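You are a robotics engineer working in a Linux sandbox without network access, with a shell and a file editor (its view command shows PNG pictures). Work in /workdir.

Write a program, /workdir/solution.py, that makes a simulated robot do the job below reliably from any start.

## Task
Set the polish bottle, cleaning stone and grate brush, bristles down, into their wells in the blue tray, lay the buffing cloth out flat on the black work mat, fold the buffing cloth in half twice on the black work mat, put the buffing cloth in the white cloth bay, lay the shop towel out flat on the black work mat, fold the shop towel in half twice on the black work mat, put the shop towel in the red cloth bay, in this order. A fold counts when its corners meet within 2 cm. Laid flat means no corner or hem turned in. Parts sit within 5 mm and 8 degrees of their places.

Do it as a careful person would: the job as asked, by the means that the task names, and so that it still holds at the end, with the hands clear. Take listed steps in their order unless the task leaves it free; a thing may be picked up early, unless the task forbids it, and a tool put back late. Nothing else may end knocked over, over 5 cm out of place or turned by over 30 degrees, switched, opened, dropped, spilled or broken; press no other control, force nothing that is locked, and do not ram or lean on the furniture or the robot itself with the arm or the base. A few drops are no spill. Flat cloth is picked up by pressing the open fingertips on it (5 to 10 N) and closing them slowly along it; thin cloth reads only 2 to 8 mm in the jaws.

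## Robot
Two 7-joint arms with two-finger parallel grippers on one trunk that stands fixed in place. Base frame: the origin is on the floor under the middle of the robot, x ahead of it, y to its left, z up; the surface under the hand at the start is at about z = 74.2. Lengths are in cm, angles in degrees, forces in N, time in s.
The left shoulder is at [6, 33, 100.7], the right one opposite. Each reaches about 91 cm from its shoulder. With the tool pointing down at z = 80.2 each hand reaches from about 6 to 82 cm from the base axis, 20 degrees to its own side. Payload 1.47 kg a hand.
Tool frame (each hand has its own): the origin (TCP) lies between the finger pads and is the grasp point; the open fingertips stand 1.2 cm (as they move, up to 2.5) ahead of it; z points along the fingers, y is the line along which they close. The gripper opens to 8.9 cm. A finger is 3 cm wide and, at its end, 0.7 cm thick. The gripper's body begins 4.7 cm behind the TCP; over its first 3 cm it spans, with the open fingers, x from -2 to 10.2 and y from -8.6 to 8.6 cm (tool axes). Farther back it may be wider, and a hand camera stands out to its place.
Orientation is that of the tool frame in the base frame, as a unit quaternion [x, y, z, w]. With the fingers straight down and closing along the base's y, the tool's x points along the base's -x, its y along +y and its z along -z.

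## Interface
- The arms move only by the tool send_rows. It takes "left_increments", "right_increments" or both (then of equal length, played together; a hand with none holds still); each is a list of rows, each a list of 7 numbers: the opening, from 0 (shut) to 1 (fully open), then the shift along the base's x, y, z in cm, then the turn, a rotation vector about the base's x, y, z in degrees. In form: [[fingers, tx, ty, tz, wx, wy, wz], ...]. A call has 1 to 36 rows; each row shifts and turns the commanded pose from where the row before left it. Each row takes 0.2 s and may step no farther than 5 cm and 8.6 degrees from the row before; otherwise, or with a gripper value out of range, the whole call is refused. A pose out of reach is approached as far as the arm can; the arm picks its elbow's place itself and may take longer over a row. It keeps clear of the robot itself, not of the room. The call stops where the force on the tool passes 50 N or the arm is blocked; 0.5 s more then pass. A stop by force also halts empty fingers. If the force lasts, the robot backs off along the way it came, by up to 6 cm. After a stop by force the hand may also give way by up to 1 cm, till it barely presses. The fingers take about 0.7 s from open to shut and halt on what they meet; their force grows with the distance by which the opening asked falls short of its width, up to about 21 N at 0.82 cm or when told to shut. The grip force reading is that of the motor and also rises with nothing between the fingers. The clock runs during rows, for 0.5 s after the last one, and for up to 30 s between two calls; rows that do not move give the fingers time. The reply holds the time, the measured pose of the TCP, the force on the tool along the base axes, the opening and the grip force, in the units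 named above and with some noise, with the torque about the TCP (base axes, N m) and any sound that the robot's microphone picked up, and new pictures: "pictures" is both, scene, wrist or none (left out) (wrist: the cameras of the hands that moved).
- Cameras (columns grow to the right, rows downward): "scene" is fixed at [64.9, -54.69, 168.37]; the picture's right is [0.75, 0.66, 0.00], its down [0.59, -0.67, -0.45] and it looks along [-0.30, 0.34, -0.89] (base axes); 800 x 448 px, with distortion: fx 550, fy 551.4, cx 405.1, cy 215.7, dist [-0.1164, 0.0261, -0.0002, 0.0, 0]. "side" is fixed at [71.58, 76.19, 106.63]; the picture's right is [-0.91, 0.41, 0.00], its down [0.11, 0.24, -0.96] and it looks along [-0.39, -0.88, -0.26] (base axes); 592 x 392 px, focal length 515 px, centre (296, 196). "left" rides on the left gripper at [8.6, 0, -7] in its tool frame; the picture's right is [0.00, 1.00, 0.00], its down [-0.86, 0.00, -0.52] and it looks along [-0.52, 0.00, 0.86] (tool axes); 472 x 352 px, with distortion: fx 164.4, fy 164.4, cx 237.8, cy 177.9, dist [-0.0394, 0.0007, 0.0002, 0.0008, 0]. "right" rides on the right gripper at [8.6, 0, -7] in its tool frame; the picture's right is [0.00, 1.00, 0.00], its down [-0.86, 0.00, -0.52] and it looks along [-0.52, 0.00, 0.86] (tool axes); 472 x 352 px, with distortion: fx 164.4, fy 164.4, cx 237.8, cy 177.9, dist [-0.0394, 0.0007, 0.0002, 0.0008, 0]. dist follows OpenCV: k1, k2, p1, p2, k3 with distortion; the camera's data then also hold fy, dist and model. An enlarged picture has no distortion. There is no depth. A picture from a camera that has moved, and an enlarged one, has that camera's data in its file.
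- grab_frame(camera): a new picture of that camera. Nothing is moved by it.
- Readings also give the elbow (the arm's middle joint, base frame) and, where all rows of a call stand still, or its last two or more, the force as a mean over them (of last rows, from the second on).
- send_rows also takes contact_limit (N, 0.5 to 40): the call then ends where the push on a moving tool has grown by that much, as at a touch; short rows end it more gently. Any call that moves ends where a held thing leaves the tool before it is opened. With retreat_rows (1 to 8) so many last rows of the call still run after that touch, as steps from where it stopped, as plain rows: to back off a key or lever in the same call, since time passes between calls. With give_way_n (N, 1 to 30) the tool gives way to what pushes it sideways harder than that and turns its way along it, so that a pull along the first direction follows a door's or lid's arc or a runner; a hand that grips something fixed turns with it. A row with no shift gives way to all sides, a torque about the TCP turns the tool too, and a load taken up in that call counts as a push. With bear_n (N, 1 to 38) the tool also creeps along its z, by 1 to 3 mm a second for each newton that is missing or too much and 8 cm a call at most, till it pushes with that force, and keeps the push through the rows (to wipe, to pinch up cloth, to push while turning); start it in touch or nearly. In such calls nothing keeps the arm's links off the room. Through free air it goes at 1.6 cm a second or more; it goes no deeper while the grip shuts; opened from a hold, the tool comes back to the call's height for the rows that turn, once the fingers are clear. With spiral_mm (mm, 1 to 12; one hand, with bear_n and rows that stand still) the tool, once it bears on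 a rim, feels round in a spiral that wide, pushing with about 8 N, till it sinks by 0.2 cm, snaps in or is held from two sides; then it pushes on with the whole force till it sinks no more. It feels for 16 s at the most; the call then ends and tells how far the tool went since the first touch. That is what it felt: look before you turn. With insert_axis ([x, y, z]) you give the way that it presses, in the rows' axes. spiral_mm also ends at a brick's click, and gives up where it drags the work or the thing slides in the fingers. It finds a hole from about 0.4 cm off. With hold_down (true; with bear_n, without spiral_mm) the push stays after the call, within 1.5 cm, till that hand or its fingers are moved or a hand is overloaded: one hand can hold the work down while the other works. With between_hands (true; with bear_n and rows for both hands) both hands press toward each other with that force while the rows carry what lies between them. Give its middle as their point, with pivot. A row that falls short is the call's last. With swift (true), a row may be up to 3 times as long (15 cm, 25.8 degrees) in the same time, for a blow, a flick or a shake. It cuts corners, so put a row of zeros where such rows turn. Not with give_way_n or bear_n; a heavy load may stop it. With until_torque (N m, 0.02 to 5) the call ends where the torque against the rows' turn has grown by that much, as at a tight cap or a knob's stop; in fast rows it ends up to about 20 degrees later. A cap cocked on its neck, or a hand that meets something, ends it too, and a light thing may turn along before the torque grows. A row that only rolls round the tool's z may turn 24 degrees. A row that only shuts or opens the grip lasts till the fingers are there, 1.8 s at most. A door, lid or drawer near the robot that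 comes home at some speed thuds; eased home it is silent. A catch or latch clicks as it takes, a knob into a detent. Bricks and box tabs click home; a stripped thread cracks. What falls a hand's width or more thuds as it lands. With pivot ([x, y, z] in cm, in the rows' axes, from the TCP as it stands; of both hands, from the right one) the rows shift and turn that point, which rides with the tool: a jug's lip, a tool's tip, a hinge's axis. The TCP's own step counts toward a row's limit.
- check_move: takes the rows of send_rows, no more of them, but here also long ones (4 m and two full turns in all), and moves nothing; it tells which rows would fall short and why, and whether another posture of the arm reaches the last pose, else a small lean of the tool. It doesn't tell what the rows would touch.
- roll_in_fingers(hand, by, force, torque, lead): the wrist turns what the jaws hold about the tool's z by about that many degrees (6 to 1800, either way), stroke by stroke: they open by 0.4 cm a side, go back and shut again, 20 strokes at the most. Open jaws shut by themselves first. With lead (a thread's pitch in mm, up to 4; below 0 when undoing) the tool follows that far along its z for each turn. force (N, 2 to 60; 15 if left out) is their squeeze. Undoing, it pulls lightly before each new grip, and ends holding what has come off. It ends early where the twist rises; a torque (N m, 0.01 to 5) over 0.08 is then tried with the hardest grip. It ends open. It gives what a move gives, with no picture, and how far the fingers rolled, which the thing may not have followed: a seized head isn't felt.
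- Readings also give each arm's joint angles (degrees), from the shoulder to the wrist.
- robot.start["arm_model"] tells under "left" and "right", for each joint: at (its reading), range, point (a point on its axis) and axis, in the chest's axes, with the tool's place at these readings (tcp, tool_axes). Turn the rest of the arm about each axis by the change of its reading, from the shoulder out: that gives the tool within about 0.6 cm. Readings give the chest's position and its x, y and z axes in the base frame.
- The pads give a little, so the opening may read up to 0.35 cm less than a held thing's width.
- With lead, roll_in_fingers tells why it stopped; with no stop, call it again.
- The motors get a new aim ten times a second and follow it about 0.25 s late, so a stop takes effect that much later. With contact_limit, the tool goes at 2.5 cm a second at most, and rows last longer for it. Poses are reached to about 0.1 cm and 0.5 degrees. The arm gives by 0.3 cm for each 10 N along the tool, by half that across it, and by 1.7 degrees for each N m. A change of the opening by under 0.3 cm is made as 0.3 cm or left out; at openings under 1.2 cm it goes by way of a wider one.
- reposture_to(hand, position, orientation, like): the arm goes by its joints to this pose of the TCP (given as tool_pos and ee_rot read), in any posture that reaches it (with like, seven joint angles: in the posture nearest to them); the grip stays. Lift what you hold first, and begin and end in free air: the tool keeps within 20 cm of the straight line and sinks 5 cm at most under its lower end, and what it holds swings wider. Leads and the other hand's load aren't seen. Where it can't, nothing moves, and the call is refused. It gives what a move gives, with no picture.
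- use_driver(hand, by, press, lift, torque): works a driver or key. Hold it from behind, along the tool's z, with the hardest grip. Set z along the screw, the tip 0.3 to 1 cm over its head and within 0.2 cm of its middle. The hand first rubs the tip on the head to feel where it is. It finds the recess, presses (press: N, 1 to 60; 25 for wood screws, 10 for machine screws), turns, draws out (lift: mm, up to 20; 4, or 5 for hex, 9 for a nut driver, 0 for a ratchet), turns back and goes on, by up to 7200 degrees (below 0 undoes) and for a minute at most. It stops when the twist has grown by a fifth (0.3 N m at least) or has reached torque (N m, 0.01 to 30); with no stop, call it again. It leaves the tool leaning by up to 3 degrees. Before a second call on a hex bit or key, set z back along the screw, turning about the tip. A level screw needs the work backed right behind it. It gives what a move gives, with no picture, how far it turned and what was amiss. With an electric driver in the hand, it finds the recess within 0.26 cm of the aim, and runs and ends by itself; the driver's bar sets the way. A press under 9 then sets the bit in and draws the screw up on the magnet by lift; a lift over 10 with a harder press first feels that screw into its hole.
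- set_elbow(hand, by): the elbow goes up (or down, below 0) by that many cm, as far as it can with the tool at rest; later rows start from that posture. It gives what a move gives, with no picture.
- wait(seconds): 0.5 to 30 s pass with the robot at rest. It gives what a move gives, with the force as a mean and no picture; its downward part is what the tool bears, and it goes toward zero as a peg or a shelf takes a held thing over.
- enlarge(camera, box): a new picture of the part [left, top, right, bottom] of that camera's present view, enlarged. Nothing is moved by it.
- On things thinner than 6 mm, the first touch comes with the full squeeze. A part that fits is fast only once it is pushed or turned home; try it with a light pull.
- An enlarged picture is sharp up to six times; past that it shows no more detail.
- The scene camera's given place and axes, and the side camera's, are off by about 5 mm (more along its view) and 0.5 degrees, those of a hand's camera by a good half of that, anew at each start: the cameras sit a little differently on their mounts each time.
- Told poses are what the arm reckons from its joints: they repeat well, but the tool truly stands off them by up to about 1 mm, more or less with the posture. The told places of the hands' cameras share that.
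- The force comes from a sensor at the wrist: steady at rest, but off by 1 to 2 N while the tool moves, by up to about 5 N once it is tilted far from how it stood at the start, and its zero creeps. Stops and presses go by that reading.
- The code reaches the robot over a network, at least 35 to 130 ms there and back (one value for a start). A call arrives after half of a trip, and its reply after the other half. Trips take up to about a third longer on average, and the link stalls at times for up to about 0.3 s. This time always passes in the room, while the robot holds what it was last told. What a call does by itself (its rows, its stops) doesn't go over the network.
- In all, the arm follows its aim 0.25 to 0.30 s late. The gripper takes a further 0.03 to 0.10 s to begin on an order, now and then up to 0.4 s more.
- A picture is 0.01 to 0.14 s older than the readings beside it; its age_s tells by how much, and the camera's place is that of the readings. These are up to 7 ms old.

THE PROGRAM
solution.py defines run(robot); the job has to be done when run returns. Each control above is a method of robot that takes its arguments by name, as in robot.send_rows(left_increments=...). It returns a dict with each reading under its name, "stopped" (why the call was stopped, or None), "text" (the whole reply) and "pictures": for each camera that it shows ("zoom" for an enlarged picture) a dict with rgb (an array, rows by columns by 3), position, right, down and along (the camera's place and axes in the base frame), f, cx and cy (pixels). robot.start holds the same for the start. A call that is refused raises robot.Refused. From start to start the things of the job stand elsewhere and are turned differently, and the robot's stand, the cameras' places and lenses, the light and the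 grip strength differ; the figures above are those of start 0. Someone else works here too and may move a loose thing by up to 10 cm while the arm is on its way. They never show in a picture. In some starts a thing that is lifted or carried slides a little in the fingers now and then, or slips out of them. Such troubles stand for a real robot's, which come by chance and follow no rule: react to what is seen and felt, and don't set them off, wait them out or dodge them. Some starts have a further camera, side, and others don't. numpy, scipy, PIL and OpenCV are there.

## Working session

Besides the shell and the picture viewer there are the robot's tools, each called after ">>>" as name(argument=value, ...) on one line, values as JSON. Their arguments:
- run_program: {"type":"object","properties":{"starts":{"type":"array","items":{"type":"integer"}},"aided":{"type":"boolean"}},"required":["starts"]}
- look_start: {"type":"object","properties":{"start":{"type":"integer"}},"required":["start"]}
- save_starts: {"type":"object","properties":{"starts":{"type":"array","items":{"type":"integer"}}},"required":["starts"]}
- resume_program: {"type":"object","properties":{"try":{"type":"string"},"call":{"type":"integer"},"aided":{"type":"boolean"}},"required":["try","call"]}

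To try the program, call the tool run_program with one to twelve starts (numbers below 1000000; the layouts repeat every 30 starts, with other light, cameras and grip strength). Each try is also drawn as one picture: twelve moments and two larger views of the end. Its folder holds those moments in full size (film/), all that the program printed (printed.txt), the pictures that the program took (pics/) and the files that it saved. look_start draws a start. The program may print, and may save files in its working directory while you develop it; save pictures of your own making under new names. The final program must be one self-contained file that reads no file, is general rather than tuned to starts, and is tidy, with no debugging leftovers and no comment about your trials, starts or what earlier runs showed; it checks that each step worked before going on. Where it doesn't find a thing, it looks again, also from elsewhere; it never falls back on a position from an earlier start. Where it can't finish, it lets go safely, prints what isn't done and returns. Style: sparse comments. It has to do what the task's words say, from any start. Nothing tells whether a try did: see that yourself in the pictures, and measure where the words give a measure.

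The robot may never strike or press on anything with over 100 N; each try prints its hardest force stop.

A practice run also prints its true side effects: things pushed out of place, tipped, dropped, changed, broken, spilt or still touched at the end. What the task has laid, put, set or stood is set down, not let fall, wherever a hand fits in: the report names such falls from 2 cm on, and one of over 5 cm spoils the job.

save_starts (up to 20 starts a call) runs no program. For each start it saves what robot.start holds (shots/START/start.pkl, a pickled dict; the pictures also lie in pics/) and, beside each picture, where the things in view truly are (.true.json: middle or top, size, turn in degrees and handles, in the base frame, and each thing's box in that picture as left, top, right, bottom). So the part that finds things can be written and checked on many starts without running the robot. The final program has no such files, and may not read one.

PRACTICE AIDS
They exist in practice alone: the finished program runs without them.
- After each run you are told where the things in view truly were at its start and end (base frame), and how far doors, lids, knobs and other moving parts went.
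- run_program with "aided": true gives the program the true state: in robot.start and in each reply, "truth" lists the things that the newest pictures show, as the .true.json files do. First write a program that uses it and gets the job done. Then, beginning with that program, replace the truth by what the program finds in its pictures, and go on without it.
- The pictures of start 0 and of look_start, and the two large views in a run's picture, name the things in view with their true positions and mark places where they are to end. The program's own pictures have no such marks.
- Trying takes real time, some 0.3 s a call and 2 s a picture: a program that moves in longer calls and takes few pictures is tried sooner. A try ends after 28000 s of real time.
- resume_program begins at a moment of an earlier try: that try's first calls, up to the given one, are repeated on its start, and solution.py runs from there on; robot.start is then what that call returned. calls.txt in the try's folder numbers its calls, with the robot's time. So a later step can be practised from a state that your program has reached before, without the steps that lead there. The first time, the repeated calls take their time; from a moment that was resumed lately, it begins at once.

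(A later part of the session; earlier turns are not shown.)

```bash
cd /workdir && cat src/p4_parts.py; cat dev/mk.sh dev/dbg.py dev/r1.py
```

```text
# ---------------------------------------------------------------- the tray and the parts

class Bench(Body):
    def __init__(self, robot):
        super().__init__(robot)
        self.tray = self.mat = None
        self.seated = []

    def in_tray(self, xy, z=STRIP):
        return vec(self.tray.apply(vec(xy, 0))[:2], z)

    def park(self, hand):
        self.fly({hand: (vec(40, SIDE[hand] * 33, 100), wrist_yaw(hand, vec(40, SIDE[hand] * 33), 180))})

    def survey(self):
        """Finds the tray and the mat, and from the tray's wells the true place of the right hand's camera."""
        here = self.place('right')
        self.move({'left': [dict(to=vec(40, 36, 102), width=FULL_WIDTH)],
                   'right': [dict(to=vec(max(here[0], 42), max(here[1], -22), 103), width=FULL_WIDTH)]})
        for hand in HANDS:
            self.raise_elbow(hand)
        views = []
        for spot in (None, (48, -20), (58, -15), (38, -25)):
            if spot:
                self.fly({'right': (vec(spot, 104), -270)})
            views.append(self.look('right'))
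            if self.find_tray(views[-1]):
                break
        else:
            raise Trouble('the tray is not in sight')
        views = views[-1:]
        yaws = sorted((-270, -180, -90), key=lambda a: abs(a - self.yaw('right')))
        for yaw in yaws:
            self.fly({'right': (self.in_tray((1, 9.5) if yaw == -180 else (0, 11), 97 if yaw == -180 else 92), yaw)})
            views.append(self.look('right'))
        self.tray, met = fit(views, WELLS, self.tray, reaches=(.9, .6, .4, .25, .15), mount=self.mounts['right'])
        if met < .6:
            raise Trouble('the wells are not clearly seen')
        views = self.overview(self.in_tray((0, 31))[:2], (-90,))
        around = self.in_tray((0, 31))[:2]
        xy, angle, _ = search(views, Grid(around - 36, around + 36, .4), MAT, [MAT_RIM], [], np.arange(-9, 10, 3), 1)[0]
        mat, met = fit(views, WORK_MAT, Pose(vec(xy, MAT), turn(0, 0, angle)), reaches=(1.5, .7, .3))
        if met < .4:
            raise Trouble('the mat is not clearly seen')
        self.mat = mat
        return views

    def find_tray(self, view):
        grid = Grid((10, -75), (95, 10), .25)
        rgb, seen = view.plan(grid, MAT)
        count, _, stats, centres = cv2.connectedComponentsWithStats(np.uint8(seen & (colour('red', rgb) > .5)))
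        if count < 2 or stats[1:, 4].max() * grid.cell ** 2 < 50:
            return False
        guess = grid.low + centres[1 + stats[1:, 4].argmax()][::-1] * grid.cell - RED_BAY
        rims = [circle(1.97, BOTTLE.well, 6)] + WELL_RIMS[1:]
        patches = [(rectangle(30, 5, (0, 9.6)), 'blue'), (rectangle(12, 12, RED_BAY), 'red')]
        found = search([view], Grid(guess - 28, guess + 28, .25), STRIP, rims, patches, np.arange(-12, 13, 3))
        fits = [fit([view], WELLS, Pose(vec(xy, STRIP), turn(0, 0, angle))) for xy, angle, _ in found]
        self.tray, met = max(fits, key=lambda f: f[1])
        return met > .35

    def overview(self, centre, yaws=(-90, -270)):
        views = []
        for yaw in yaws:
            self.fly({'right': (vec(centre + (4, 0), 104), yaw)})
            views.append(self.look('right'))
        return views

    def candidates(self, part, views, low, high):
        """Ways the part may be lying within these bounds, the likeliest first."""
        found = []
        for lie, (z, rings, patches, angles) in figures(part).items():
            for xy, angle, score in search(views, Grid(low, high, .25), MAT + z, rings, patches, angles):
                pose, met = fit(views, part.model, part.resting(xy, angle, lie))
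                found.append((met * score * (1 if lie == 'upright' else .9), pose, lie))
        return sorted(found, key=lambda f: -f[0])

    def grip_yaw(self, hand, part, pose, lie):
        """The yaw for a grip across the part from above that best clears the bottle in its well."""
        if part is BOTTLE and lie == 'upright':
            return wrist_yaw(hand, pose.place, 180)
        length = max(pose.axes.T * part.size[:, None], key=lambda a: norm(a[:2]))
        options = {wrist_yaw(hand, pose.place, bearing(length) + a) for a in (0, 180)}

        def cost(yaw):
            x, y, _ = (self.in_tray(BOTTLE.well) - pose.place) @ tool_axes(yaw)
            gap = max(-x - 4, x - 11.5, abs(y) - 7.5) if BOTTLE in self.seated else 9
            return abs(yaw - SIDE[hand] * 180) + 200 * max(4 - gap, 0)
        return min(options, key=cost)

    def hand_for(self, place):
        spare = {h: spare_reach(h, place) for h in HANDS}
        return 'left' if spare['right'] < min(.5, spare['left'] - 2) else 'right'

    def approach(self, part, pose, lie):
        """Hovers over the supposed part, at last closely, and returns the hand and the pose seen from there, or None."""
        hand = self.hand_for(pose.place)
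        self.make_way(hand)
        top = 2 * pose.place[2] - MAT
        for height in (max(top + 6, 91), top + 5):
            self.fly({hand: (vec(pose.place[:2], height), self.grip_yaw(hand, part, pose, lie))}, min(height, 91))
            self.view = self.look(hand)
            pose, met = fit([self.view], part.model, pose)
            if met < .55:
                return None
            if top + 5 > 90:
                break
        return hand, pose

    def make_way(self, hand):
        other = HANDS[hand == 'left']
        if SIDE[other] * self.place(other)[1] < 28:
            self.park(other)
        if hand == 'left':
            self.calibrate_left()

    def calibrate_left(self):
        mount, views = self.mounts['left'], []
        if mount.offset.any():
            return
        for yaw, z in ((180, 103), (270, 98)):
            self.fly({'left': (vec(self.mat.place[:2] + (0, 8), z), yaw)})
            views.append(self.look('left'))
        fit(views, WORK_MAT, self.mat, HELD_STILL, (1.2, .8, .5, .3), mount)

    def locate(self, part, views):
        """Finds the part, starting from these views, and ends with a hand hovering over it."""
        mat = self.mat.place[:2]
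        spots = [(mat, (-90, -270)), (mat + (12, 0), (-180,)), (mat + (-8, -22), (-270,)), (mat + (8, -22), (-90,)), (mat + (-8, 14), (-90,))]
        for spot in [None] + spots:
            if spot:
                self.make_way('right')
                views = self.overview(*spot)
            for _ in range(3):
                found = self.candidates(part, views, mat - (26, 46), mat + (36, 34)) if views else []
                if not found or found[0][0] < .15:
                    break
                seen = self.approach(part, *found[0][1:])
                if seen:
                    return seen + found[0][2:]
                self.go(self.hand_for(found[0][1].place), dict(z=max(96, found[0][1].place[2] + 14), lean=reaching_lean(self.hand_for(found[0][1].place), vec(found[0][1].place[:2], 96))))
                views = [self.look(self.hand_for(found[0][1].place))]
        raise Trouble(f'the {part.name} is not to be found')

    def take(self, hand, place, yaw, width, lean=(0, 0)):
        back = -tool_axes(yaw, lean)[:, 2]
        clear = max(self.place(hand)[2] - place[2] - .5, 3) / back[2]
        self.go(hand, dict(to=place + back * clear, yaw=yaw, lean=lean, width=min(width + 2.2, FULL_WIDTH), rows=2))
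        if self.go(hand, dict(to=place), contact_limit=6):
            raise Trouble('the fingers met something on the way down')
        self.go(hand, dict(width=0, rows=4), dict(rows=2))
        self.check_hold(hand, width)

    def check_hold(self, hand, width):
        if abs(self.opening(hand) - width + .05) > .4:
            raise Trouble('the part is not in the fingers')

    def set_down(self, hand, lowest):
        """Lowers what the hand holds till it rests, and lets go."""
        self.go(hand, dict(z=lowest), contact_limit=3, may_empty=True)
        self.let_go(hand)

    def let_go(self, hand):
        self.go(hand, dict(width=min(self.opening(hand) + 1.2, FULL_WIDTH), rows=2), dict(rows=2), may_empty=True)
        self.go(hand, dict(by=-5 * self.axes(hand)[:, 2]))

    def insert(self, part, pose):
        hand, width = 'right', part.size[1]
        place = vec(pose.place[:2], MAT + part.grip_height)
        self.take(hand, place, self.grip_yaw(hand, part, pose, 'upright'), width)
        yaw = bearing(self.tray.axes[:, 0]) - 180
        high = part.grip_height + (STRIP + 1.2 if part is BRUSH else MAT + 5.2)
        well = self.in_tray(part.well, part.grip_height + STRIP + .9)
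        self.go(hand, dict(z=high), step=2)
        self.check_hold(hand, width)
        beside = [dict(to=self.in_tray(part.well + (0, 9), high), yaw=yaw)] if part is not BOTTLE else []
        self.go(hand, *beside, dict(to=vec(well[:2], high), yaw=yaw), dict(to=well, rows=2), step=2.2)
        self.check_hold(hand, width)
        self.go(hand, dict(to=well, yaw=yaw, lean=(0, 0)))
        self.go(hand, dict(to=vec(well[:2], part.grip_height + WELL_FLOOR - .8), yaw=yaw, lean=(0, 0), rows=12), contact_limit=3)
        if self.place(hand)[2] > part.grip_height + WELL_FLOOR + .25:
            self.go(hand, dict(rows=3), bear_n=8, **({'spiral_mm': 6} if self.place(hand)[2] > part.grip_height + WELL_FLOOR + 1 else {}))
        if self.place(hand)[2] > part.grip_height + WELL_FLOOR + 1.3:
            self.go(hand, dict(z=high), dict(to=self.in_tray(part.well + (0, 14), high)), step=2.2)
            raise Trouble('the part did not sink into its well')
        self.let_go(hand)

    def is_seated(self, part):
        yaw = bearing(self.tray.axes[:, 0])
        self.fly({'right': (self.in_tray(part.well, 92), yaw - 180)}, 91)
        self.view = self.look('right')
        tray, met = fit([self.view], WELLS, self.tray, vec(.3, .3, .001, .001, .001, .3), (.4, .25, .15))
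        home = part.resting(self.in_tray(part.well)[:2], yaw, 'upright', WELL_FLOOR)
        pose, met = fit([self.view], part.model, home, reaches=(.4, .25, .15))
        return met > .45 and norm(pose.place - home.place) < .45

    def back_off(self):
        """Sets down whatever a hand still holds and lifts both hands clear."""
        for hand in HANDS:
            try:
                if self.width[hand] < .1 and self.opening(hand) > 1.5:
                    self.set_down(hand, MAT + 2)
                here = vec(self.place(hand)[:2], max(self.place(hand)[2], 97))
                self.go(hand, dict(to=here, lean=reaching_lean(hand, here)), may_empty=True)
                self.go(hand, dict(width=FULL_WIDTH), may_empty=True)
            except Trouble as trouble:
                print(f'While backing off: {trouble}')

    def stow(self, part, views):
        for _ in range(10):
            try:
                hand, pose, lie = self.locate(part, views)
                if lie != 'upright' or hand != 'right' or spare_reach(hand, pose.place) < .5:
                    self.rearrange(hand, part, pose, lie)
                else:
                    self.insert(part, pose)
                    if self.is_seated(part):
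                        self.seated.append(part)
                        return
            except Trouble as trouble:
                print(f'{part.name}: {trouble}')
                self.back_off()
            views = [self.look('right')]
        raise Trouble(f'the {part.name} is not in its well')

    def rearrange(self, hand, part, pose, lie):
        raise Trouble('not yet')


cd /workdir; cat src/p[0-8]*.py dev/dbg.py "$@" > solution.py; python3 -m py_compile solution.py; rm -rf __pycache__
import pickle, time, traceback
np.set_printoptions(precision=2, suppress=True, linewidth=200)
_print = print
LOG = open('log.txt', 'w', buffering=1)
TRUTH = {}
CALLS = [0]
def log(*a): _print(*a, file=LOG)
def print(*a): log('PRINT', *a); _print(*[str(x)[:150] for x in a])
def short(x):
    if isinstance(x, Pose): return f'<{x.place} {bearing(x.axes[:, 0]):.0f}>'
    if isinstance(x, (list, tuple)): return '(' + ' '.join(short(v) for v in x[:5]) + ')'
    if isinstance(x, dict): return '{' + ' '.join(f'{k}:{short(v)}' for k, v in x.items()) + '}'
    if isinstance(x, float): return f'{x:.2f}'
    if isinstance(x, np.ndarray): return str(x).replace('\n', '') if x.size < 13 else f'arr{x.shape}'
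    if hasattr(x, 'name'): return x.name
    if isinstance(x, (View, Model, Grid, Mount)) or hasattr(x, 'robot'): return ''
    return str(x)
class Spy:
    def __init__(s, robot): s._r = robot; s.start = robot.start; s.Refused = robot.Refused; s.last = robot.start; s.note(robot.start)
    def note(s, r):
        if 'left_tool_pos' in r: s.last = r
        for t in r.get('truth') or []: TRUTH[t['name']] = t
    def __getattr__(s, name):
        def f(**k):
            CALLS[0] += 1; r = getattr(s._r, name)(**k); s.note(r)
            if name in ('send_rows', 'set_elbow', 'reposture_to'):
                hs = [h for h in HANDS if h + '_increments' in k or k.get('hand') == h]
                odd = [l[:200] for l in r['text'].split('\n') if any(w in l for w in ('out of reach', 'leant', 'sound', 'heard', 'spiral', 'felt'))]
                log(f'   #{CALLS[0]} t{r["time_s"]}', name[:4], {a: b for a, b in k.items() if 'incr' not in a} or '', *[f'{h[0]} {vec(r[h + "_tool_pos"])} F{r[h + "_ft_force"]} op {r[h + "_opening"]} gf {r[h + "_gripper_force"]} ey {r[h + "_elbow"][1]:.0f} j7 {r[h + "_joint angles"][6]:.0f}' for h in hs], (r['stopped'] or '')[15:75], *odd)
            elif name == 'check_move': log(f'   #{CALLS[0]} check', r['text'][:200].replace('\n', ' '))
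            elif name in ('grab_frame', 'enlarge'):
                p = list(r['pictures'].values())[0]; cam = k['camera']
                pickle.dump(dict(p, truth=r.get('truth'), hand=cam, offset=BENCH[0].mounts[cam].offset if cam in HANDS else None, white=BENCH[0].mounts[cam].white if cam in HANDS else None, pose={a: b for a, b in s.last.items() if a not in ('pictures', 'truth', 'arm_model')}), open(f'v{CALLS[0]:03d}.pkl', 'wb'))
                log(f'   #{CALLS[0]} look {cam}')
                for t in r.get('truth') or []:
                    if 'own_corners' in t and t['name'] == WATCH[0]: log('      true', np.array(t['own_corners']).round(1).tolist(), 'open', t['lies_open'], 'top', t['top_z'])
                    elif t['name'] == WATCH[0]: log('      true', t['centre'], 'yaw', t['yaw'], 'tilt', t['tilt'])
            return r
        return f
BENCH = [None]; WATCH = [None]
def traced(owner, name):
    g = getattr(owner, name) if owner else globals()[name]
    def f(*a, **k):
        if owner:
            BENCH[0] = a[0]
            for x in a[1:2]:
                if hasattr(x, 'name'): WATCH[0] = x.name
            log(name, short(a[1:]))
        out = g(*a, **k)
        if out is not None: log(' ->', name, short(out))
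        return out
    setattr(owner, name, f) if owner else globals().__setitem__(name, f)
def trace(owner, *names):
    for n in names:
        if owner is None or hasattr(owner, n): traced(owner, n)
trace(Bench, 'survey', 'find_tray', 'candidates', 'approach', 'locate', 'insert', 'is_seated', 'back_off', 'stow', 'rearrange', 'calibrate_left')
trace(None, 'fit')
def run(robot):
    b = Bench(Spy(robot)); BENCH[0] = b
    try:
        views = b.survey(); log('tray', short(b.tray), 'mat', short(b.mat), b.mounts['right'].offset)
        for part in PARTS: b.stow(part, views)
        b.park('right'); b.calibrate_left(); log(b.mounts['left'].offset)
        for h, s in SIDE.items(): pass
        b.fly({'left': (vec(b.mat.place[:2] + (-8, 36), 102), 180)}); b.look('left')
        b.fly({'left': (vec(b.mat.place[:2] + (8, 36), 102), 270)}); b.look('left')
    except Exception: print(traceback.format_exc()[-150:]); log(traceback.format_exc())
```

```bash
cd /workdir && cat dev/lib1.py | sed -n 1,400p
```

```text
import numpy as np, cv2, time, pickle, os
from scipy.spatial.transform import Rotation as Rot
np.set_printoptions(precision=2, suppress=True, linewidth=200)
DOWN = np.diag([-1., 1., -1.])
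H = ('left', 'right')
SH = {'left': np.array([6, 33.]), 'right': np.array([6, -33.])}
def Rz(a): return Rot.from_euler('z', a, degrees=True).as_matrix()
def ori(yaw, lean=(0, 0)):
    "lean: horizontal vector, direction in which the fingers point, length in degrees"
    return Rot.from_rotvec([lean[1], -lean[0], 0], degrees=True).as_matrix() @ Rz(yaw) @ DOWN
def heading(h, p):
    d = np.array(p[:2]) - SH[h]; return np.degrees(np.arctan2(d[1], d[0]))
def pick_yaw(h, p, yaw, period=180, near=None):
    hd = heading(h, p); lo, hi = (hd + 5, hd + 340) if h == 'left' else (hd - 340, hd - 5)
    c = [yaw + k * period for k in range(-8, 9) if lo <= yaw + k * period <= hi]
    return min(c, key=lambda a: abs(a - (near if near is not None else (lo + hi) / 2)))
class Bot:
    def __init__(s, robot):
        s.r = robot; s.last = robot.start; s.truth = {}; s.t0 = time.time()
        s.grip = {h: 1. if robot.start[h + '_opening'] > 8.5 else (0. if robot.start[h + '_opening'] < 1 else robot.start[h + '_opening'] / 8.9) for h in H}
        s.take(robot.start); s.n = 0
    def take(s, r):
        if 'left_tool_pos' in r: s.last = r
        for t in r.get('truth', []) or []: s.truth[t['name']] = t
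        return r
    def pos(s, h): return np.array(s.last[h + '_tool_pos'], float)
    def R(s, h): return Rot.from_quat(s.last[h + '_ee_rot']).as_matrix()
    def lean(s, h):
        z = s.R(h)[:, 2]; n = np.hypot(z[0], z[1])
        return z[:2] / max(n, 1e-9) * np.degrees(np.arctan2(n, -z[2]))
    def yaw(s, h):
        x = (ori(0, s.lean(h)) @ DOWN).T @ s.R(h)[:, 0]; a = np.degrees(np.arctan2(-x[1], -x[0]))
        j7 = s.last[h + '_joint angles'][6]; hd = heading(h, s.pos(h))
        guess = hd + 177 + j7 if h == 'left' else hd - 165 - j7
        return a + 360 * round((guess - a) / 360)
    def show(s, tag, hs=H):
        r = s.last
        print(tag, 't', r['time_s'], f'real {time.time()-s.t0:.0f}', 'stop', r['stopped'] and r['stopped'][28:60], *[f"| {h[0]} {s.pos(h)} yaw {s.yaw(h):.1f} F {r[h+'_ft_force']} op {r[h+'_opening']} gf {r[h+'_gripper_force']}" for h in hs])
    def rows(s, **kw):
        n = max(len(kw.get(h + '_increments', [])) for h in H)
        for i in range(0, n, 36):
            k = dict(kw)
            for h in H:
                if h + '_increments' in k:
                    k[h + '_increments'] = [[float(v) for v in row] for row in k[h + '_increments'][i:i + 36]]
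                    s.grip[h] = k[h + '_increments'][-1][0]
            r = s.take(s.r.send_rows(**k))
            if r['stopped']: break
        return r
    def path(s, paths, step=4., turn=8., **kw):
        "paths: hand -> list of dict(p, yaw, lean, g, n)"
        out = {h: [] for h in paths}
        cur = {h: dict(p=s.pos(h), yaw=s.yaw(h), lean=s.lean(h), g=s.grip[h]) for h in paths}
        for i in range(len(next(iter(paths.values())))):
            nxt = {}; n = 1
            for h, p in paths.items():
                c = cur[h]; q = dict(c); q.update({k: (np.array(v, float) if k in ('p', 'lean') else v) for k, v in p[i].items() if v is not None})
                if 'd' in q: q['p'] = q['p'] + q.pop('d')
                if 'z' in q: q['p'] = np.r_[q['p'][:2], q.pop('z')]
                n = max(n, q.pop('n', 1), int(np.ceil(np.linalg.norm(q['p'] - c['p']) / step - 1e-6)), int(np.ceil((abs(q['yaw'] - c['yaw']) + np.linalg.norm(q['lean'] - c['lean'])) / turn)))
                nxt[h] = q
            for h, q in nxt.items():
                c = cur[h]; R0 = ori(c['yaw'], c['lean'])
                for k in range(1, n + 1):
                    t = k / n; R1 = ori(c['yaw'] + t * (q['yaw'] - c['yaw']), c['lean'] + t * (q['lean'] - c['lean']))
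                    out[h].append([c['g'] + t * (q['g'] - c['g']), *((q['p'] - c['p']) / n), *Rot.from_matrix(R1 @ R0.T).as_rotvec(degrees=True)]); R0 = R1
                    out[h][-1][0] = min(1, max(0, out[h][-1][0]))
            cur = nxt
        r = s.rows(**{h + '_increments': v for h, v in out.items()}, **kw)
        if not r['stopped'] and 'bear_n' not in kw and max(np.linalg.norm(s.pos(h) - cur[h]['p']) for h in cur) > .9: print('SHORT', {h: (cur[h]['p'], s.pos(h)) for h in cur}, r['text'][:900])
        return r
    def go(s, h, *pts, **kw): return s.path({h: list(pts)}, **kw)
    def keep(s, name, p, r):
        if name: pickle.dump(dict(p, truth=r.get('truth'), pose={k: v for k, v in s.last.items() if k != 'pictures'}), open(f'{name}.pkl', 'wb'))
        return p
    def snap(s, cam, name=None):
        r = s.take(s.r.grab_frame(camera=cam)); return s.keep(name, r['pictures'][cam], r)
    def zoom(s, cam, box, name=None):
        r = s.take(s.r.enlarge(camera=cam, box=[int(v) for v in box])); return s.keep(name, r['pictures']['zoom'], r)
    def zoom_at(s, cam, X, rad, name=None):
        p = s.r.start['pictures'].get(cam) if s.r.start.get('pictures') else None
        if p is None:
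            s.cams = getattr(s, 'cams', {})
            if cam not in s.cams: s.cams[cam] = s.snap(cam)
            p = s.cams[cam]
        d = np.array(X) - p['position']; z = d @ p['along']; u = p['cx'] + p['f'] * (d @ p['right']) / z; v = p['cy'] + p['f'] * (d @ p['down']) / z
        w = p['f'] * rad / z; hh, ww = p['rgb'].shape[:2]; k = hh / ww
        return s.zoom(cam, [max(0, u - w), max(0, v - w * k), min(ww, u + w), min(hh, v + w * k)], name)
    def cloth(s, name, tag=''):
        t = s.truth[name]; print('   ', tag, name, t['centre'], 'own', t['own_corners'], 'open', t['lies_open'], 'top', t['top_z'], {k: v for k, v in t.items() if k not in ('name', 'centre', 'own_corners', 'lies_open', 'top_z', 'box', 'corners')})
D = dict
def aided_parts(b):
    T = b.truth; tr = np.array(T['care kit tray']['centre'][:2]); h = 'right'
    b.path({'left': [D(p=[35, 40, 104], yaw=90)]})
    for name, off, zg, w in (('polish bottle', (-12.95, 9.5), 81.5, 3.8), ('cleaning stone', (-4.05, 9.55), 78.4, 3.1), ('grate brush', (9.2, 9.55), 78.4, 2.9)):
      for attempt in range(4):
        b.snap('scene'); b.snap('right')
        t = T[name]; c = np.array(t['centre'][:2]); well = tr + off
        y1 = pick_yaw(h, well, 0)
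        y0 = pick_yaw(h, c, t['yaw'] + 90, near=y1) if name != 'polish bottle' else y1
        g = (w + 2.4) / 8.9
        b.go(h, D(z=94), D(p=[*c, 94], yaw=y0, g=g)); b.snap('right')
        if np.linalg.norm(np.array(T[name]['centre'][:2]) - c) > .3: print('moved', T[name]); continue
        b.go(h, D(z=zg + 3), D(z=zg, n=3)); b.show('at ' + name, [h])
        b.go(h, D(g=0, n=3), D(n=2)); b.show('shut', [h])
        r = b.go(h, D(z=zg + 6), D(p=[*well, zg + 6], yaw=y1), D(z=zg + 2.5)); b.show('over', [h])
        if r['stopped']: b.go(h, D(z=94)); b.snap('right'); print(T[name]); continue
        b.go(h, D(p=[*well, zg - .5], yaw=y1, lean=(0, 0), n=6), contact_limit=4); b.show('down', [h])
        b.go(h, D(g=(w + 1) / 8.9, n=2), D(n=2), D(z=94))
        b.snap('right'); print(T[name]); break
def tip(w): return 2.52 - 5.4 + np.sqrt(5.4 ** 2 - ((w - 1.9) / 2) ** 2)
def both(b, pts, half, cy, yaws=(270, -270), **kw):
    return b.path({h: [D(p=[q[0], cy + s * half, q[1]], yaw=y, lean=(0, 0), **(q[2] if len(q) > 2 else {})) for q in pts] for h, s, y in zip(H, (1, -1), yaws)}, **kw)
ZB = [100, 60, 372, 260]
def shut(b, h):
    for k in range(3):
        b.rows(**{h + '_increments': [[0] * 7]})
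        if b.last[h + '_gripper_force'] > 12: return
        print('weak', b.last[h + '_opening'], b.last[h + '_gripper_force'])
        b.rows(**{h + '_increments': [[(b.last[h + '_opening'] + .4) / 8.9] + [0] * 6]})
def plough(b, spots, w=3.8, z=74.2, thick=.1, force=5, share=1., n=4, high=81, mid=1.55, lean0=None, zoom=False):
    "spots: hand -> (inner pad xy, unit vector to the outer finger, yaw)"
    tilt = np.degrees(thick / (w + .7)); P = {}
    for h, (inner, out, yaw) in spots.items():
        out = np.array(out, float); lean = -out * tilt + (lean0[h] if lean0 else 0)
        P[h] = (np.array(inner) + out * w / 2 - lean * np.pi / 180 * tip(w), out, yaw, lean)
    b.path({h: [D(z=max(high, b.pos(h)[2])), D(p=[*c, high], yaw=yaw, g=w / 8.9, lean=lean), D(z=z + thick + tip(w) + .8)] for h, (c, out, yaw, lean) in P.items()})
    for h, (c, out, yaw, lean) in P.items():
        b.go(h, D(p=[*c, z + tip(w) - .6], yaw=yaw, lean=lean, n=6), contact_limit=3)
        if zoom: b.zoom(h, ZB)
        k = -(share - .5) * np.r_[out, 0]
        b.go(h, D(n=2), D(g=mid / 8.9, d=k * (w - mid), n=n), bear_n=force)
        if zoom: b.zoom(h, ZB)
        shut(b, h); b.show('pinched', [h])
        if zoom: b.zoom(h, ZB)
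SS = list(zip(H, (1, -1)))
def pinch(b, spots, w=3.5, z=74.3, force=6, share=1., n=6, high=81, mid=.7, lean0=None, tilt=0):
    "spots: hand -> (inner pad xy, unit vector to the outer finger, yaw)"
    P = {}
    for h, (inner, out, yaw) in spots.items():
        out = np.array(out, float); lean = -out * tilt + (np.array(lean0[h]) if lean0 else 0)
        P[h] = (np.array(inner) + out * w / 2, out, yaw, lean)
    b.path({h: [D(z=max(high, b.pos(h)[2])), D(p=[*c, high], yaw=yaw, g=w / 8.9, lean=lean), D(z=z + tip(w) + .8), D(z=z + tip(w) + .05, n=2)] for h, (c, out, yaw, lean) in P.items()})
    b.path({h: [D(n=3), D(g=mid / 8.9, d=-(share - .5) * np.r_[out, 0] * (w - mid), n=n)] for h, (c, out, yaw, lean) in P.items()}, bear_n=force); b.show('half', list(P))
    b.path({h: [D(g=0)] for h in P})
    for h in P:
        if b.last[h + '_gripper_force'] < 9:
            print('weak0', b.last[h + '_opening'], b.last[h + '_gripper_force']); b.go(h, D(g=(b.last[h + '_opening'] + .4) / 8.9)); b.go(h, D(g=0))
    b.show('pinched', list(P))
def taut(b, most=2.5, back=.25):
    u = b.pos('left') - b.pos('right'); d0 = np.linalg.norm(u); u /= d0
    b.path({h: [D(d=s * u * most / 2, n=int(most / .25))] for h, s in SS}, contact_limit=2); b.show('taut')
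    F = (np.array(b.last['right_ft_force']) - b.last['left_ft_force']) @ u / 2
    b.path({h: [D(d=-s * u * max(0, F - .5) * .04, n=2)] for h, s in SS}); b.show('eased')
    d = np.linalg.norm(b.pos('left') - b.pos('right')); print('span', d0, d); return d / 2
def lay_flat(b, N, mx, my):
    Y = (180, -180); w = 4.2; m = 1.1
    b.path({h: [D(z=96)] for h in H}); both(b, [(42, 96)], 13, 22, Y); b.snap('left'); b.cloth(N)
    c = np.array(b.truth[N]['own_corners'])[:, :2]; u = (c[3] - c[2]) / np.linalg.norm(c[3] - c[2]); o = np.array([u[1], -u[0]]); a = np.degrees(np.arctan2(-u[0], u[1]))
    pinch(b, {'left': (c[3] - (w + m) * u - 1.2 * o, u, 180 + a), 'right': (c[2] + (w + m) * u - 1.2 * o, -u, -180 + a)}, z=74.1, w=w, n=8)
    if min(b.last[h + '_opening'] for h in H) < .1: return
    half = np.linalg.norm(b.pos('left') - b.pos('right')) / 2; cy = (b.pos('left') + b.pos('right'))[1] / 2
    both(b, [(45, 80)], half, cy, Y); half = taut(b)
    both(b, [(43, 86), (35, 104)], half, cy, Y); b.cloth(N)
    both(b, [(mx - 15, 103), (mx - 15, 103, D(n=3))], half, my, Y); b.snap('scene'); b.cloth(N)
    both(b, [(mx - 11.5, 99.5), (mx + 7, 81.5), (mx + 12, 78.4)], half, my, Y, step=2); b.show('laid')
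    both(b, [(mx + 12.6, 76.9, D(n=4))], half - .5, my, Y, step=2)
    b.path({h: [D(n=1), D(g=(w + .3) / 8.9, d=[0, s * (.55 + (w + .1) / 2), 0], n=7)] for h, s in SS}, bear_n=3); b.show('open')
    b.path({h: [D(d=[0, 0, 3])] for h in H}); both(b, [(mx + 4, 92)], 13, my, Y); b.snap('left'); b.cloth(N)
    return True
def fold1(b, N, mx, my):
    Y = (270, -270); w = 4.6
    both(b, [(mx, 88)], 13, my, Y)
    c = np.array(b.truth[N]['own_corners'])[:, :2]; L = (c[0] + c[3]) / 2; R = (c[1] + c[2]) / 2
    pinch(b, {'left': (L + [-w / 2, -1.6], (1, 0), 270), 'right': (R + [-w / 2, 1.6], (1, 0), -270)}, share=.5, w=w, n=9)
    if min(b.last[h + '_opening'] for h in H) < .1: return
    half = np.linalg.norm(b.pos('left') - b.pos('right')) / 2; cy = (b.pos('left') + b.pos('right'))[1] / 2; x = L[0]
    both(b, [(x, 79)], half, cy, Y); half = taut(b)
    both(b, [(x, 91), (mx - 13, 94, D(n=6)), (mx - 13, 90.3, D(n=4))], half, cy, Y, step=3); b.snap('scene'); b.cloth(N)
    pts = [(mx - 8, 88.2, 0), (mx - 4, 85, 10), (mx + 2, 80.5, 25), (mx + 6.5, 77.2, 35)]
    b.path({h: [D(p=[q[0], cy + s * half, q[1]], lean=(-q[2], 0)) for q in pts] for h, s in SS}, step=1.5); b.show('laid')
    b.path({h: [D(g=1.6 / 8.9, d=[.6, 0, .3], n=2), D(d=[3, 0, 1.5], n=3)] for h, s in SS})
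    b.path({h: [D(d=[0, 0, 3])] for h in H}); both(b, [(mx + 2, 88)], 11, my, Y); b.snap('left'); b.snap('right'); b.cloth(N)
    return True
def corner_tcp(P, o, th, w):
    o = np.array(o, float); s, c = np.sin(np.radians(th)), np.cos(np.radians(th))
    return np.array(P) - tip(w) * np.r_[-o * s, -c] - 1.5 * np.r_[o * c, -s]
def pinch2(b, spots, w=4.6, force=6, n=9, mid=.7, high=83):
    "spots: hand -> (low corner xyz, outward, lean angle, yaw)"
    P = {h: (corner_tcp(p, o, th, w), -np.array(o, float) * th, y) for h, (p, o, th, y) in spots.items()}
    b.path({h: [D(z=max(high, b.pos(h)[2])), D(p=[*c[:2], high], yaw=y, g=w / 8.9, lean=l), D(p=c + [0, 0, .8]), D(p=c + [0, 0, .05], n=2)] for h, (c, l, y) in P.items()}); b.show('at', list(P))
    b.path({h: [D(n=3), D(g=mid / 8.9, n=n)] for h in P}, bear_n=force); b.show('half', list(P))
    b.path({h: [D(g=0)] for h in P})
    for h in P:
        if b.last[h + '_gripper_force'] < 9:
            print('weak0', b.last[h + '_opening'], b.last[h + '_gripper_force']); b.go(h, D(g=(b.last[h + '_opening'] + .4) / 8.9)); b.go(h, D(g=0))
    b.show('pinched', list(P))
def fold2_lay(b, N, my, dy=1):
    P0 = {h: b.pos(h) for h in H}; L0 = {h: b.lean(h) for h in H}
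    b.path({h: [D(d=[0, 0, 4])] for h in H}, step=2); b.zoom('right', ZB); b.zoom('left', ZB)
    b.path({h: [D(d=[0, 0, 10])] for h in H}, step=2); b.show('up'); b.zoom('right', ZB); b.zoom('left', ZB); b.cloth(N)
    pts = [(-8, 15, 0), (-8, 13.5, 0), (-3, 11.4, 0), (1, 8.2, 10), (7, 3.7, 20), (11.5, .6, 25)]
    b.path({h: [D(p=[P0[h][0], my + dy * q[0], P0[h][2] + q[1]], lean=L0[h] + (0, -dy * q[2])) for q in pts] for h in H}, step=1.5); b.show('laid'); b.zoom('right', ZB); b.cloth(N)
    b.path({h: [D(g=1.8 / 8.9, d=[0, dy * .6, .3], n=2), D(d=[0, dy * 3, 1.5], n=3)] for h, s in SS})
    b.path({h: [D(d=[0, 0, 3]), D(d=[s * 3, s * 10, 6])] for h, s in SS}); b.snap('left'); b.snap('right'); b.cloth(N)
def lay_flat(b, N, mx, my, rel=2.5):
    Y = (270, -90); w = 4.4; m = 3.3
    b.path({h: [D(z=96)] for h in H}); both(b, [(42, 96)], 13, 22, Y); b.snap('left'); b.cloth(N)
    c = np.array(b.truth[N]['own_corners'])[:, :2]; u = (c[3] - c[2]) / np.linalg.norm(c[3] - c[2]); o = np.array([u[1], -u[0]]); a = np.degrees(np.arctan2(-u[0], u[1]))
    pinch(b, {'left': (c[3] - 1.7 * u - m * o, o, 270 + a), 'right': (c[2] + 1.7 * u - m * o, o, -90 + a)}, z=74.1, w=w, n=9, tilt=1.2); b.zoom('left', ZB); b.zoom('right', ZB)
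    if min(b.last[h + '_opening'] for h in H) < .1: return
    half = np.linalg.norm(b.pos('left') - b.pos('right')) / 2; cy = (b.pos('left') + b.pos('right'))[1] / 2
    both(b, [(43, 80)], half, cy, Y); half = taut(b, 3)
    both(b, [(42, 86), (35, 104)], half, cy, Y)
    both(b, [(mx - 18, 104), (mx - 18, 104, D(n=3))], half, my, Y); b.cloth(N)
    both(b, [(mx - 13, 101.5), (mx + 5, 84), (mx + 11, 76.8 + rel)], half, my, Y, step=2); b.show('laid'); b.zoom('left', ZB); b.cloth(N)
    b.path({h: [D(g=4 / 8.9, d=[2, 0, 0]), D(d=[1, 0, 1], n=2)] for h in H}); b.zoom('left', ZB); b.zoom('right', ZB)
    both(b, [(mx + 4, 92)], 13, my, Y); b.snap('right'); b.cloth(N)
    return True
def press_drag(b, spots, force=3, w=0., z=74.3):
    "spots: hand -> (xy, shift, yaw)"
    b.path({h: [D(z=max(81, b.pos(h)[2])), D(p=[*p, 81], yaw=y, g=w / 8.9, lean=(0, 0)), D(z=z + tip(max(w, 1.9)) + .8), D(z=z + tip(max(w, 1.9)) + .05, n=2)] for h, (p, d, y) in spots.items()})
    n = int(max(np.linalg.norm(d) for p, d, y in spots.values()) / .5) + 1
    b.path({h: [D(n=2), D(d=[*d, 0], n=n)] for h, (p, d, y) in spots.items()}, bear_n=force); b.show('dragged', list(spots))
    b.path({h: [D(d=[0, 0, .6], n=2), D(d=[0, 0, 4])] for h in spots})
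def fold1(b, N, mx, my, xc):
    Y = (270, -90); w = 4.6
    both(b, [(mx, 86)], 13, my, Y); b.snap('right')
    c = np.array(b.truth[N]['own_corners'])[:, :2]; L = (c[0] + c[3]) / 2; R = (c[1] + c[2]) / 2
    pinch(b, {'left': (L + [-w / 2, -1.6], (1, 0), 270), 'right': (R + [-w / 2, 1.6], (1, 0), -90)}, share=.5, w=w, n=9); b.snap('left'); b.cloth(N)
    if min(b.last[h + '_opening'] for h in H) < .1: return
    half = np.linalg.norm(b.pos('left') - b.pos('right')) / 2; cy = (b.pos('left') + b.pos('right'))[1] / 2; x = L[0]
    both(b, [(x, 79)], half, cy, Y); half = taut(b)
    both(b, [(x, 91), (xc - 19.5, 94, D(n=6)), (xc - 19.5, 90.3, D(n=4))], half, cy, Y, step=3); b.snap('scene'); b.cloth(N)
    pts = [(xc - 14.5, 88.2, 0), (xc - 10.5, 85, 10), (xc - 4.5, 80.5, 25), (xc, 77.2, 35)]
    b.path({h: [D(p=[q[0], cy + s * half, q[1]], lean=(-q[2], 0)) for q in pts] for h, s in SS}, step=1.5); b.show('laid')
    b.path({h: [D(g=1.6 / 8.9, d=[.6, 0, .3], n=2), D(d=[3, 0, 1.5], n=3)] for h, s in SS})
    b.path({h: [D(d=[0, 0, 3])] for h in H}); both(b, [(xc - 6, 92)], 12, my, Y); b.snap('right'); b.cloth(N)
    return True
def finish_grip(b, hands):
    b.path({h: [D(d=-.22 * b.R(h)[:, 2], n=2)] for h in hands}); b.path({h: [D(g=0)] for h in hands})
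    for k in range(3):
        weak = [h for h in hands if b.last[h + '_gripper_force'] < 11]
        if not weak: break
        print('weak', [(b.last[h + '_opening'], b.last[h + '_gripper_force']) for h in weak])
        b.path({h: [D(g=(b.last[h + '_opening'] + .4) / 8.9)] for h in weak}); b.path({h: [D(g=0)] for h in weak})
    b.show('pinched', hands)
def pinch(b, spots, w=4.6, z=74.3, force=6.5, share=1., n=9, high=81, mid=.7, tilt=0):
    P = {}
    for h, (inner, out, yaw) in spots.items():
        out = np.array(out, float); P[h] = (np.array(inner) + out * w / 2, out, yaw, -out * tilt)
    b.path({h: [D(z=max(high, b.pos(h)[2])), D(p=[*c, high], yaw=yaw, g=w / 8.9, lean=lean), D(z=z + tip(w) + .8), D(z=z + tip(w) + .05, n=2)] for h, (c, out, yaw, lean) in P.items()})
    b.path({h: [D(n=3), D(g=mid / 8.9, d=-(share - .5) * np.r_[out, 0] * (w - mid), n=n)] for h, (c, out, yaw, lean) in P.items()}, bear_n=force); b.show('half', list(P))
    finish_grip(b, list(P))
def pinch2(b, spots, w=4.6, force=6, n=9, mid=.7, high=83):
    P = {h: (corner_tcp(p, o, th, w), -np.array(o, float) * th, y) for h, (p, o, th, y) in spots.items()}
    b.path({h: [D(z=max(high, b.pos(h)[2])), D(p=[*c[:2], high], yaw=y, g=w / 8.9, lean=l), D(p=c + [0, 0, .8]), D(p=c + [0, 0, .05], n=2)] for h, (c, l, y) in P.items()})
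    b.path({h: [D(n=3), D(g=mid / 8.9, n=n)] for h in P}, bear_n=force); b.show('half', list(P))
    finish_grip(b, list(P))
def fold2_lay(b, N, yc, dy=1):
    "yc: where the crease ends"
    P0 = {h: b.pos(h) for h in H}; L0 = {h: b.lean(h) for h in H}
    b.path({h: [D(d=[0, 0, 3])] for h in H}, step=2); taut(b, 1.5); b.zoom('right', ZB); b.zoom('left', ZB); P1 = {h: b.pos(h) for h in H}
    b.path({h: [D(z=P0[h][2] + 14.2)] for h in H}, step=2); b.show('up'); b.zoom('right', ZB); b.zoom('left', ZB); b.cloth(N)
    pts = [(-18, 15, 10), (-18, 13.4, 10), (-13.5, 11.4, 10), (-9.5, 8.2, 12), (-4, 3.7, 20), (0, .6, 28)]
    b.path({h: [D(p=[P1[h][0], yc + dy * q[0], P0[h][2] + q[1]], lean=L0[h] + (0, -dy * q[2])) for q in pts] for h in H}, step=1.5); b.show('laid'); b.zoom('right', ZB); b.cloth(N)
    if b.pos('left')[2] > 80: print(b.last['text']); return
    b.path({h: [D(g=1.8 / 8.9, d=[0, dy * .6, .3], n=2), D(d=[0, dy * 3, 1.5], n=3)] for h, s in SS})
    b.path({h: [D(d=[0, 0, 3]), D(d=[s * 1, s * 10, 8], lean=(0, 0))] for h, s in SS}); b.snap('left'); b.snap('right'); b.cloth(N)
def tcp_for(P, lean, yaw, w, out, side=None):
    "TCP such that the tip of the finger opposite to `out` has its inner face at P; side: which edge of the finger (unit xy) or None for its middle"
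    R = ori(yaw, lean); y = R[:, 1] * np.sign(R[:2, 1] @ out); q = R[:, 2] * tip(max(w, 1.9)) - y * w / 2
    if side is not None: q = q + 1.5 * R[:, 0] * np.sign(R[:2, 0] @ side)
    return np.array(P) - q
def plough2(b, spots, w=4.4, drop=.3, force=6, n=9, mid=.8, high=83, z=74.2, each=False):
    "spots: hand -> (inner pad xy, out, side, side lean, yaw)"
    def pose(h, w):
        p, out, side, th, yaw = spots[h]; out = np.array(out, float); side = np.array(side, float)
        lean = -out * min(np.degrees(drop / (w + .7)), 9) - side * th
        return tcp_for([*p, z + drop], lean, yaw, w, out, side if th else None), lean, yaw
    P = {h: pose(h, w) for h in spots}
    b.path({h: [D(z=max(high, b.pos(h)[2])), D(p=[*c[:2], high], yaw=y, g=w / 8.9, lean=l), D(p=c + [0, 0, .8]), D(p=c + [0, 0, .05], n=2)] for h, (c, l, y) in P.items()}); b.show('at', list(P))
    ws = np.linspace(w, mid, n + 1); rows = {}
    for h in spots:
        Q = [pose(h, v) for v in ws]
        rows[h] = [D(n=3)] + [D(d=[*(Q[i + 1][0] - Q[i][0])[:2], 0], lean=Q[i + 1][1], g=ws[i + 1] / 8.9) for i in range(n)]
    if each:
        for i in range(0, n + 1, 3):
            b.path({h: v[i:i + 3] for h, v in rows.items()}, bear_n=force)
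            for h in spots: b.zoom(h, ZB)
    else: b.path(rows, bear_n=force)
    b.show('half', list(P))
    finish_grip(b, list(P))
def plough2(b, spots, w=4.4, drop=.16, force=6, n=9, mid=.7, high=83, z=74.1, each=False, most=3.5):
    "spots: hand -> (inner pad xy, out, side, side lean, yaw)"
    def pose(h, w):
        p, out, side, th, yaw = spots[h]; out = np.array(out, float); side = np.array(side, float)
        dr = drop[h] if isinstance(drop, dict) else drop
        lean = -out * min(np.degrees(dr / (w + .7)), most) - side * th
        return tcp_for([*p, z + dr], lean, yaw, w, out, side if th else None), lean, yaw
    def tell(tag):
        b.show(tag, list(spots))
        for h in spots:
            out = np.array(spots[h][1], float); T = np.array(b.last[h + '_wrist_torque']) - T0[h]; F = np.array(b.last[h + '_ft_force']) - F0[h]
            T = T - np.cross(b.R(h)[:, 2] * .025, F)
            print('     tilt', round(-b.lean(h) @ out, 2), 'cop toward outer', round(100 * (T[0] * out[1] - T[1] * out[0]) / max(F[2], 1), 2), 'F', F)
    P = {h: pose(h, w) for h in spots}
    b.path({h: [D(z=max(high, b.pos(h)[2])), D(p=[*c[:2], high], yaw=y, g=w / 8.9, lean=l), D(p=c + [0, 0, .8])] for h, (c, l, y) in P.items()})
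    b.path({h: [D(p=c + [0, 0, .25], yaw=y, lean=l, n=2), D(n=2)] for h, (c, l, y) in P.items()})
    T0 = {h: np.array(b.last[h + '_wrist_torque']) for h in spots}; F0 = {h: np.array(b.last[h + '_ft_force']) for h in spots}; tell('at')
    ws = np.linspace(w, mid, n + 1); rows = {}
    for h in spots:
        Q = [pose(h, v) for v in ws]
        rows[h] = [D(n=3)] + [D(d=[*(Q[i + 1][0] - Q[i][0])[:2], 0], lean=Q[i + 1][1], g=ws[i + 1] / 8.9) for i in range(n)]
    if each:
        for i, j in ((0, 1), (1, 4), (4, 7), (7, 20)):
            b.path({h: v[i:j] + [D(n=2)] for h, v in rows.items()}, bear_n=force); tell('step')
            for h in spots: b.zoom(h, ZB)
    else: b.path(rows, bear_n=force)
    tell('half')
    finish_grip(b, list(P))
```

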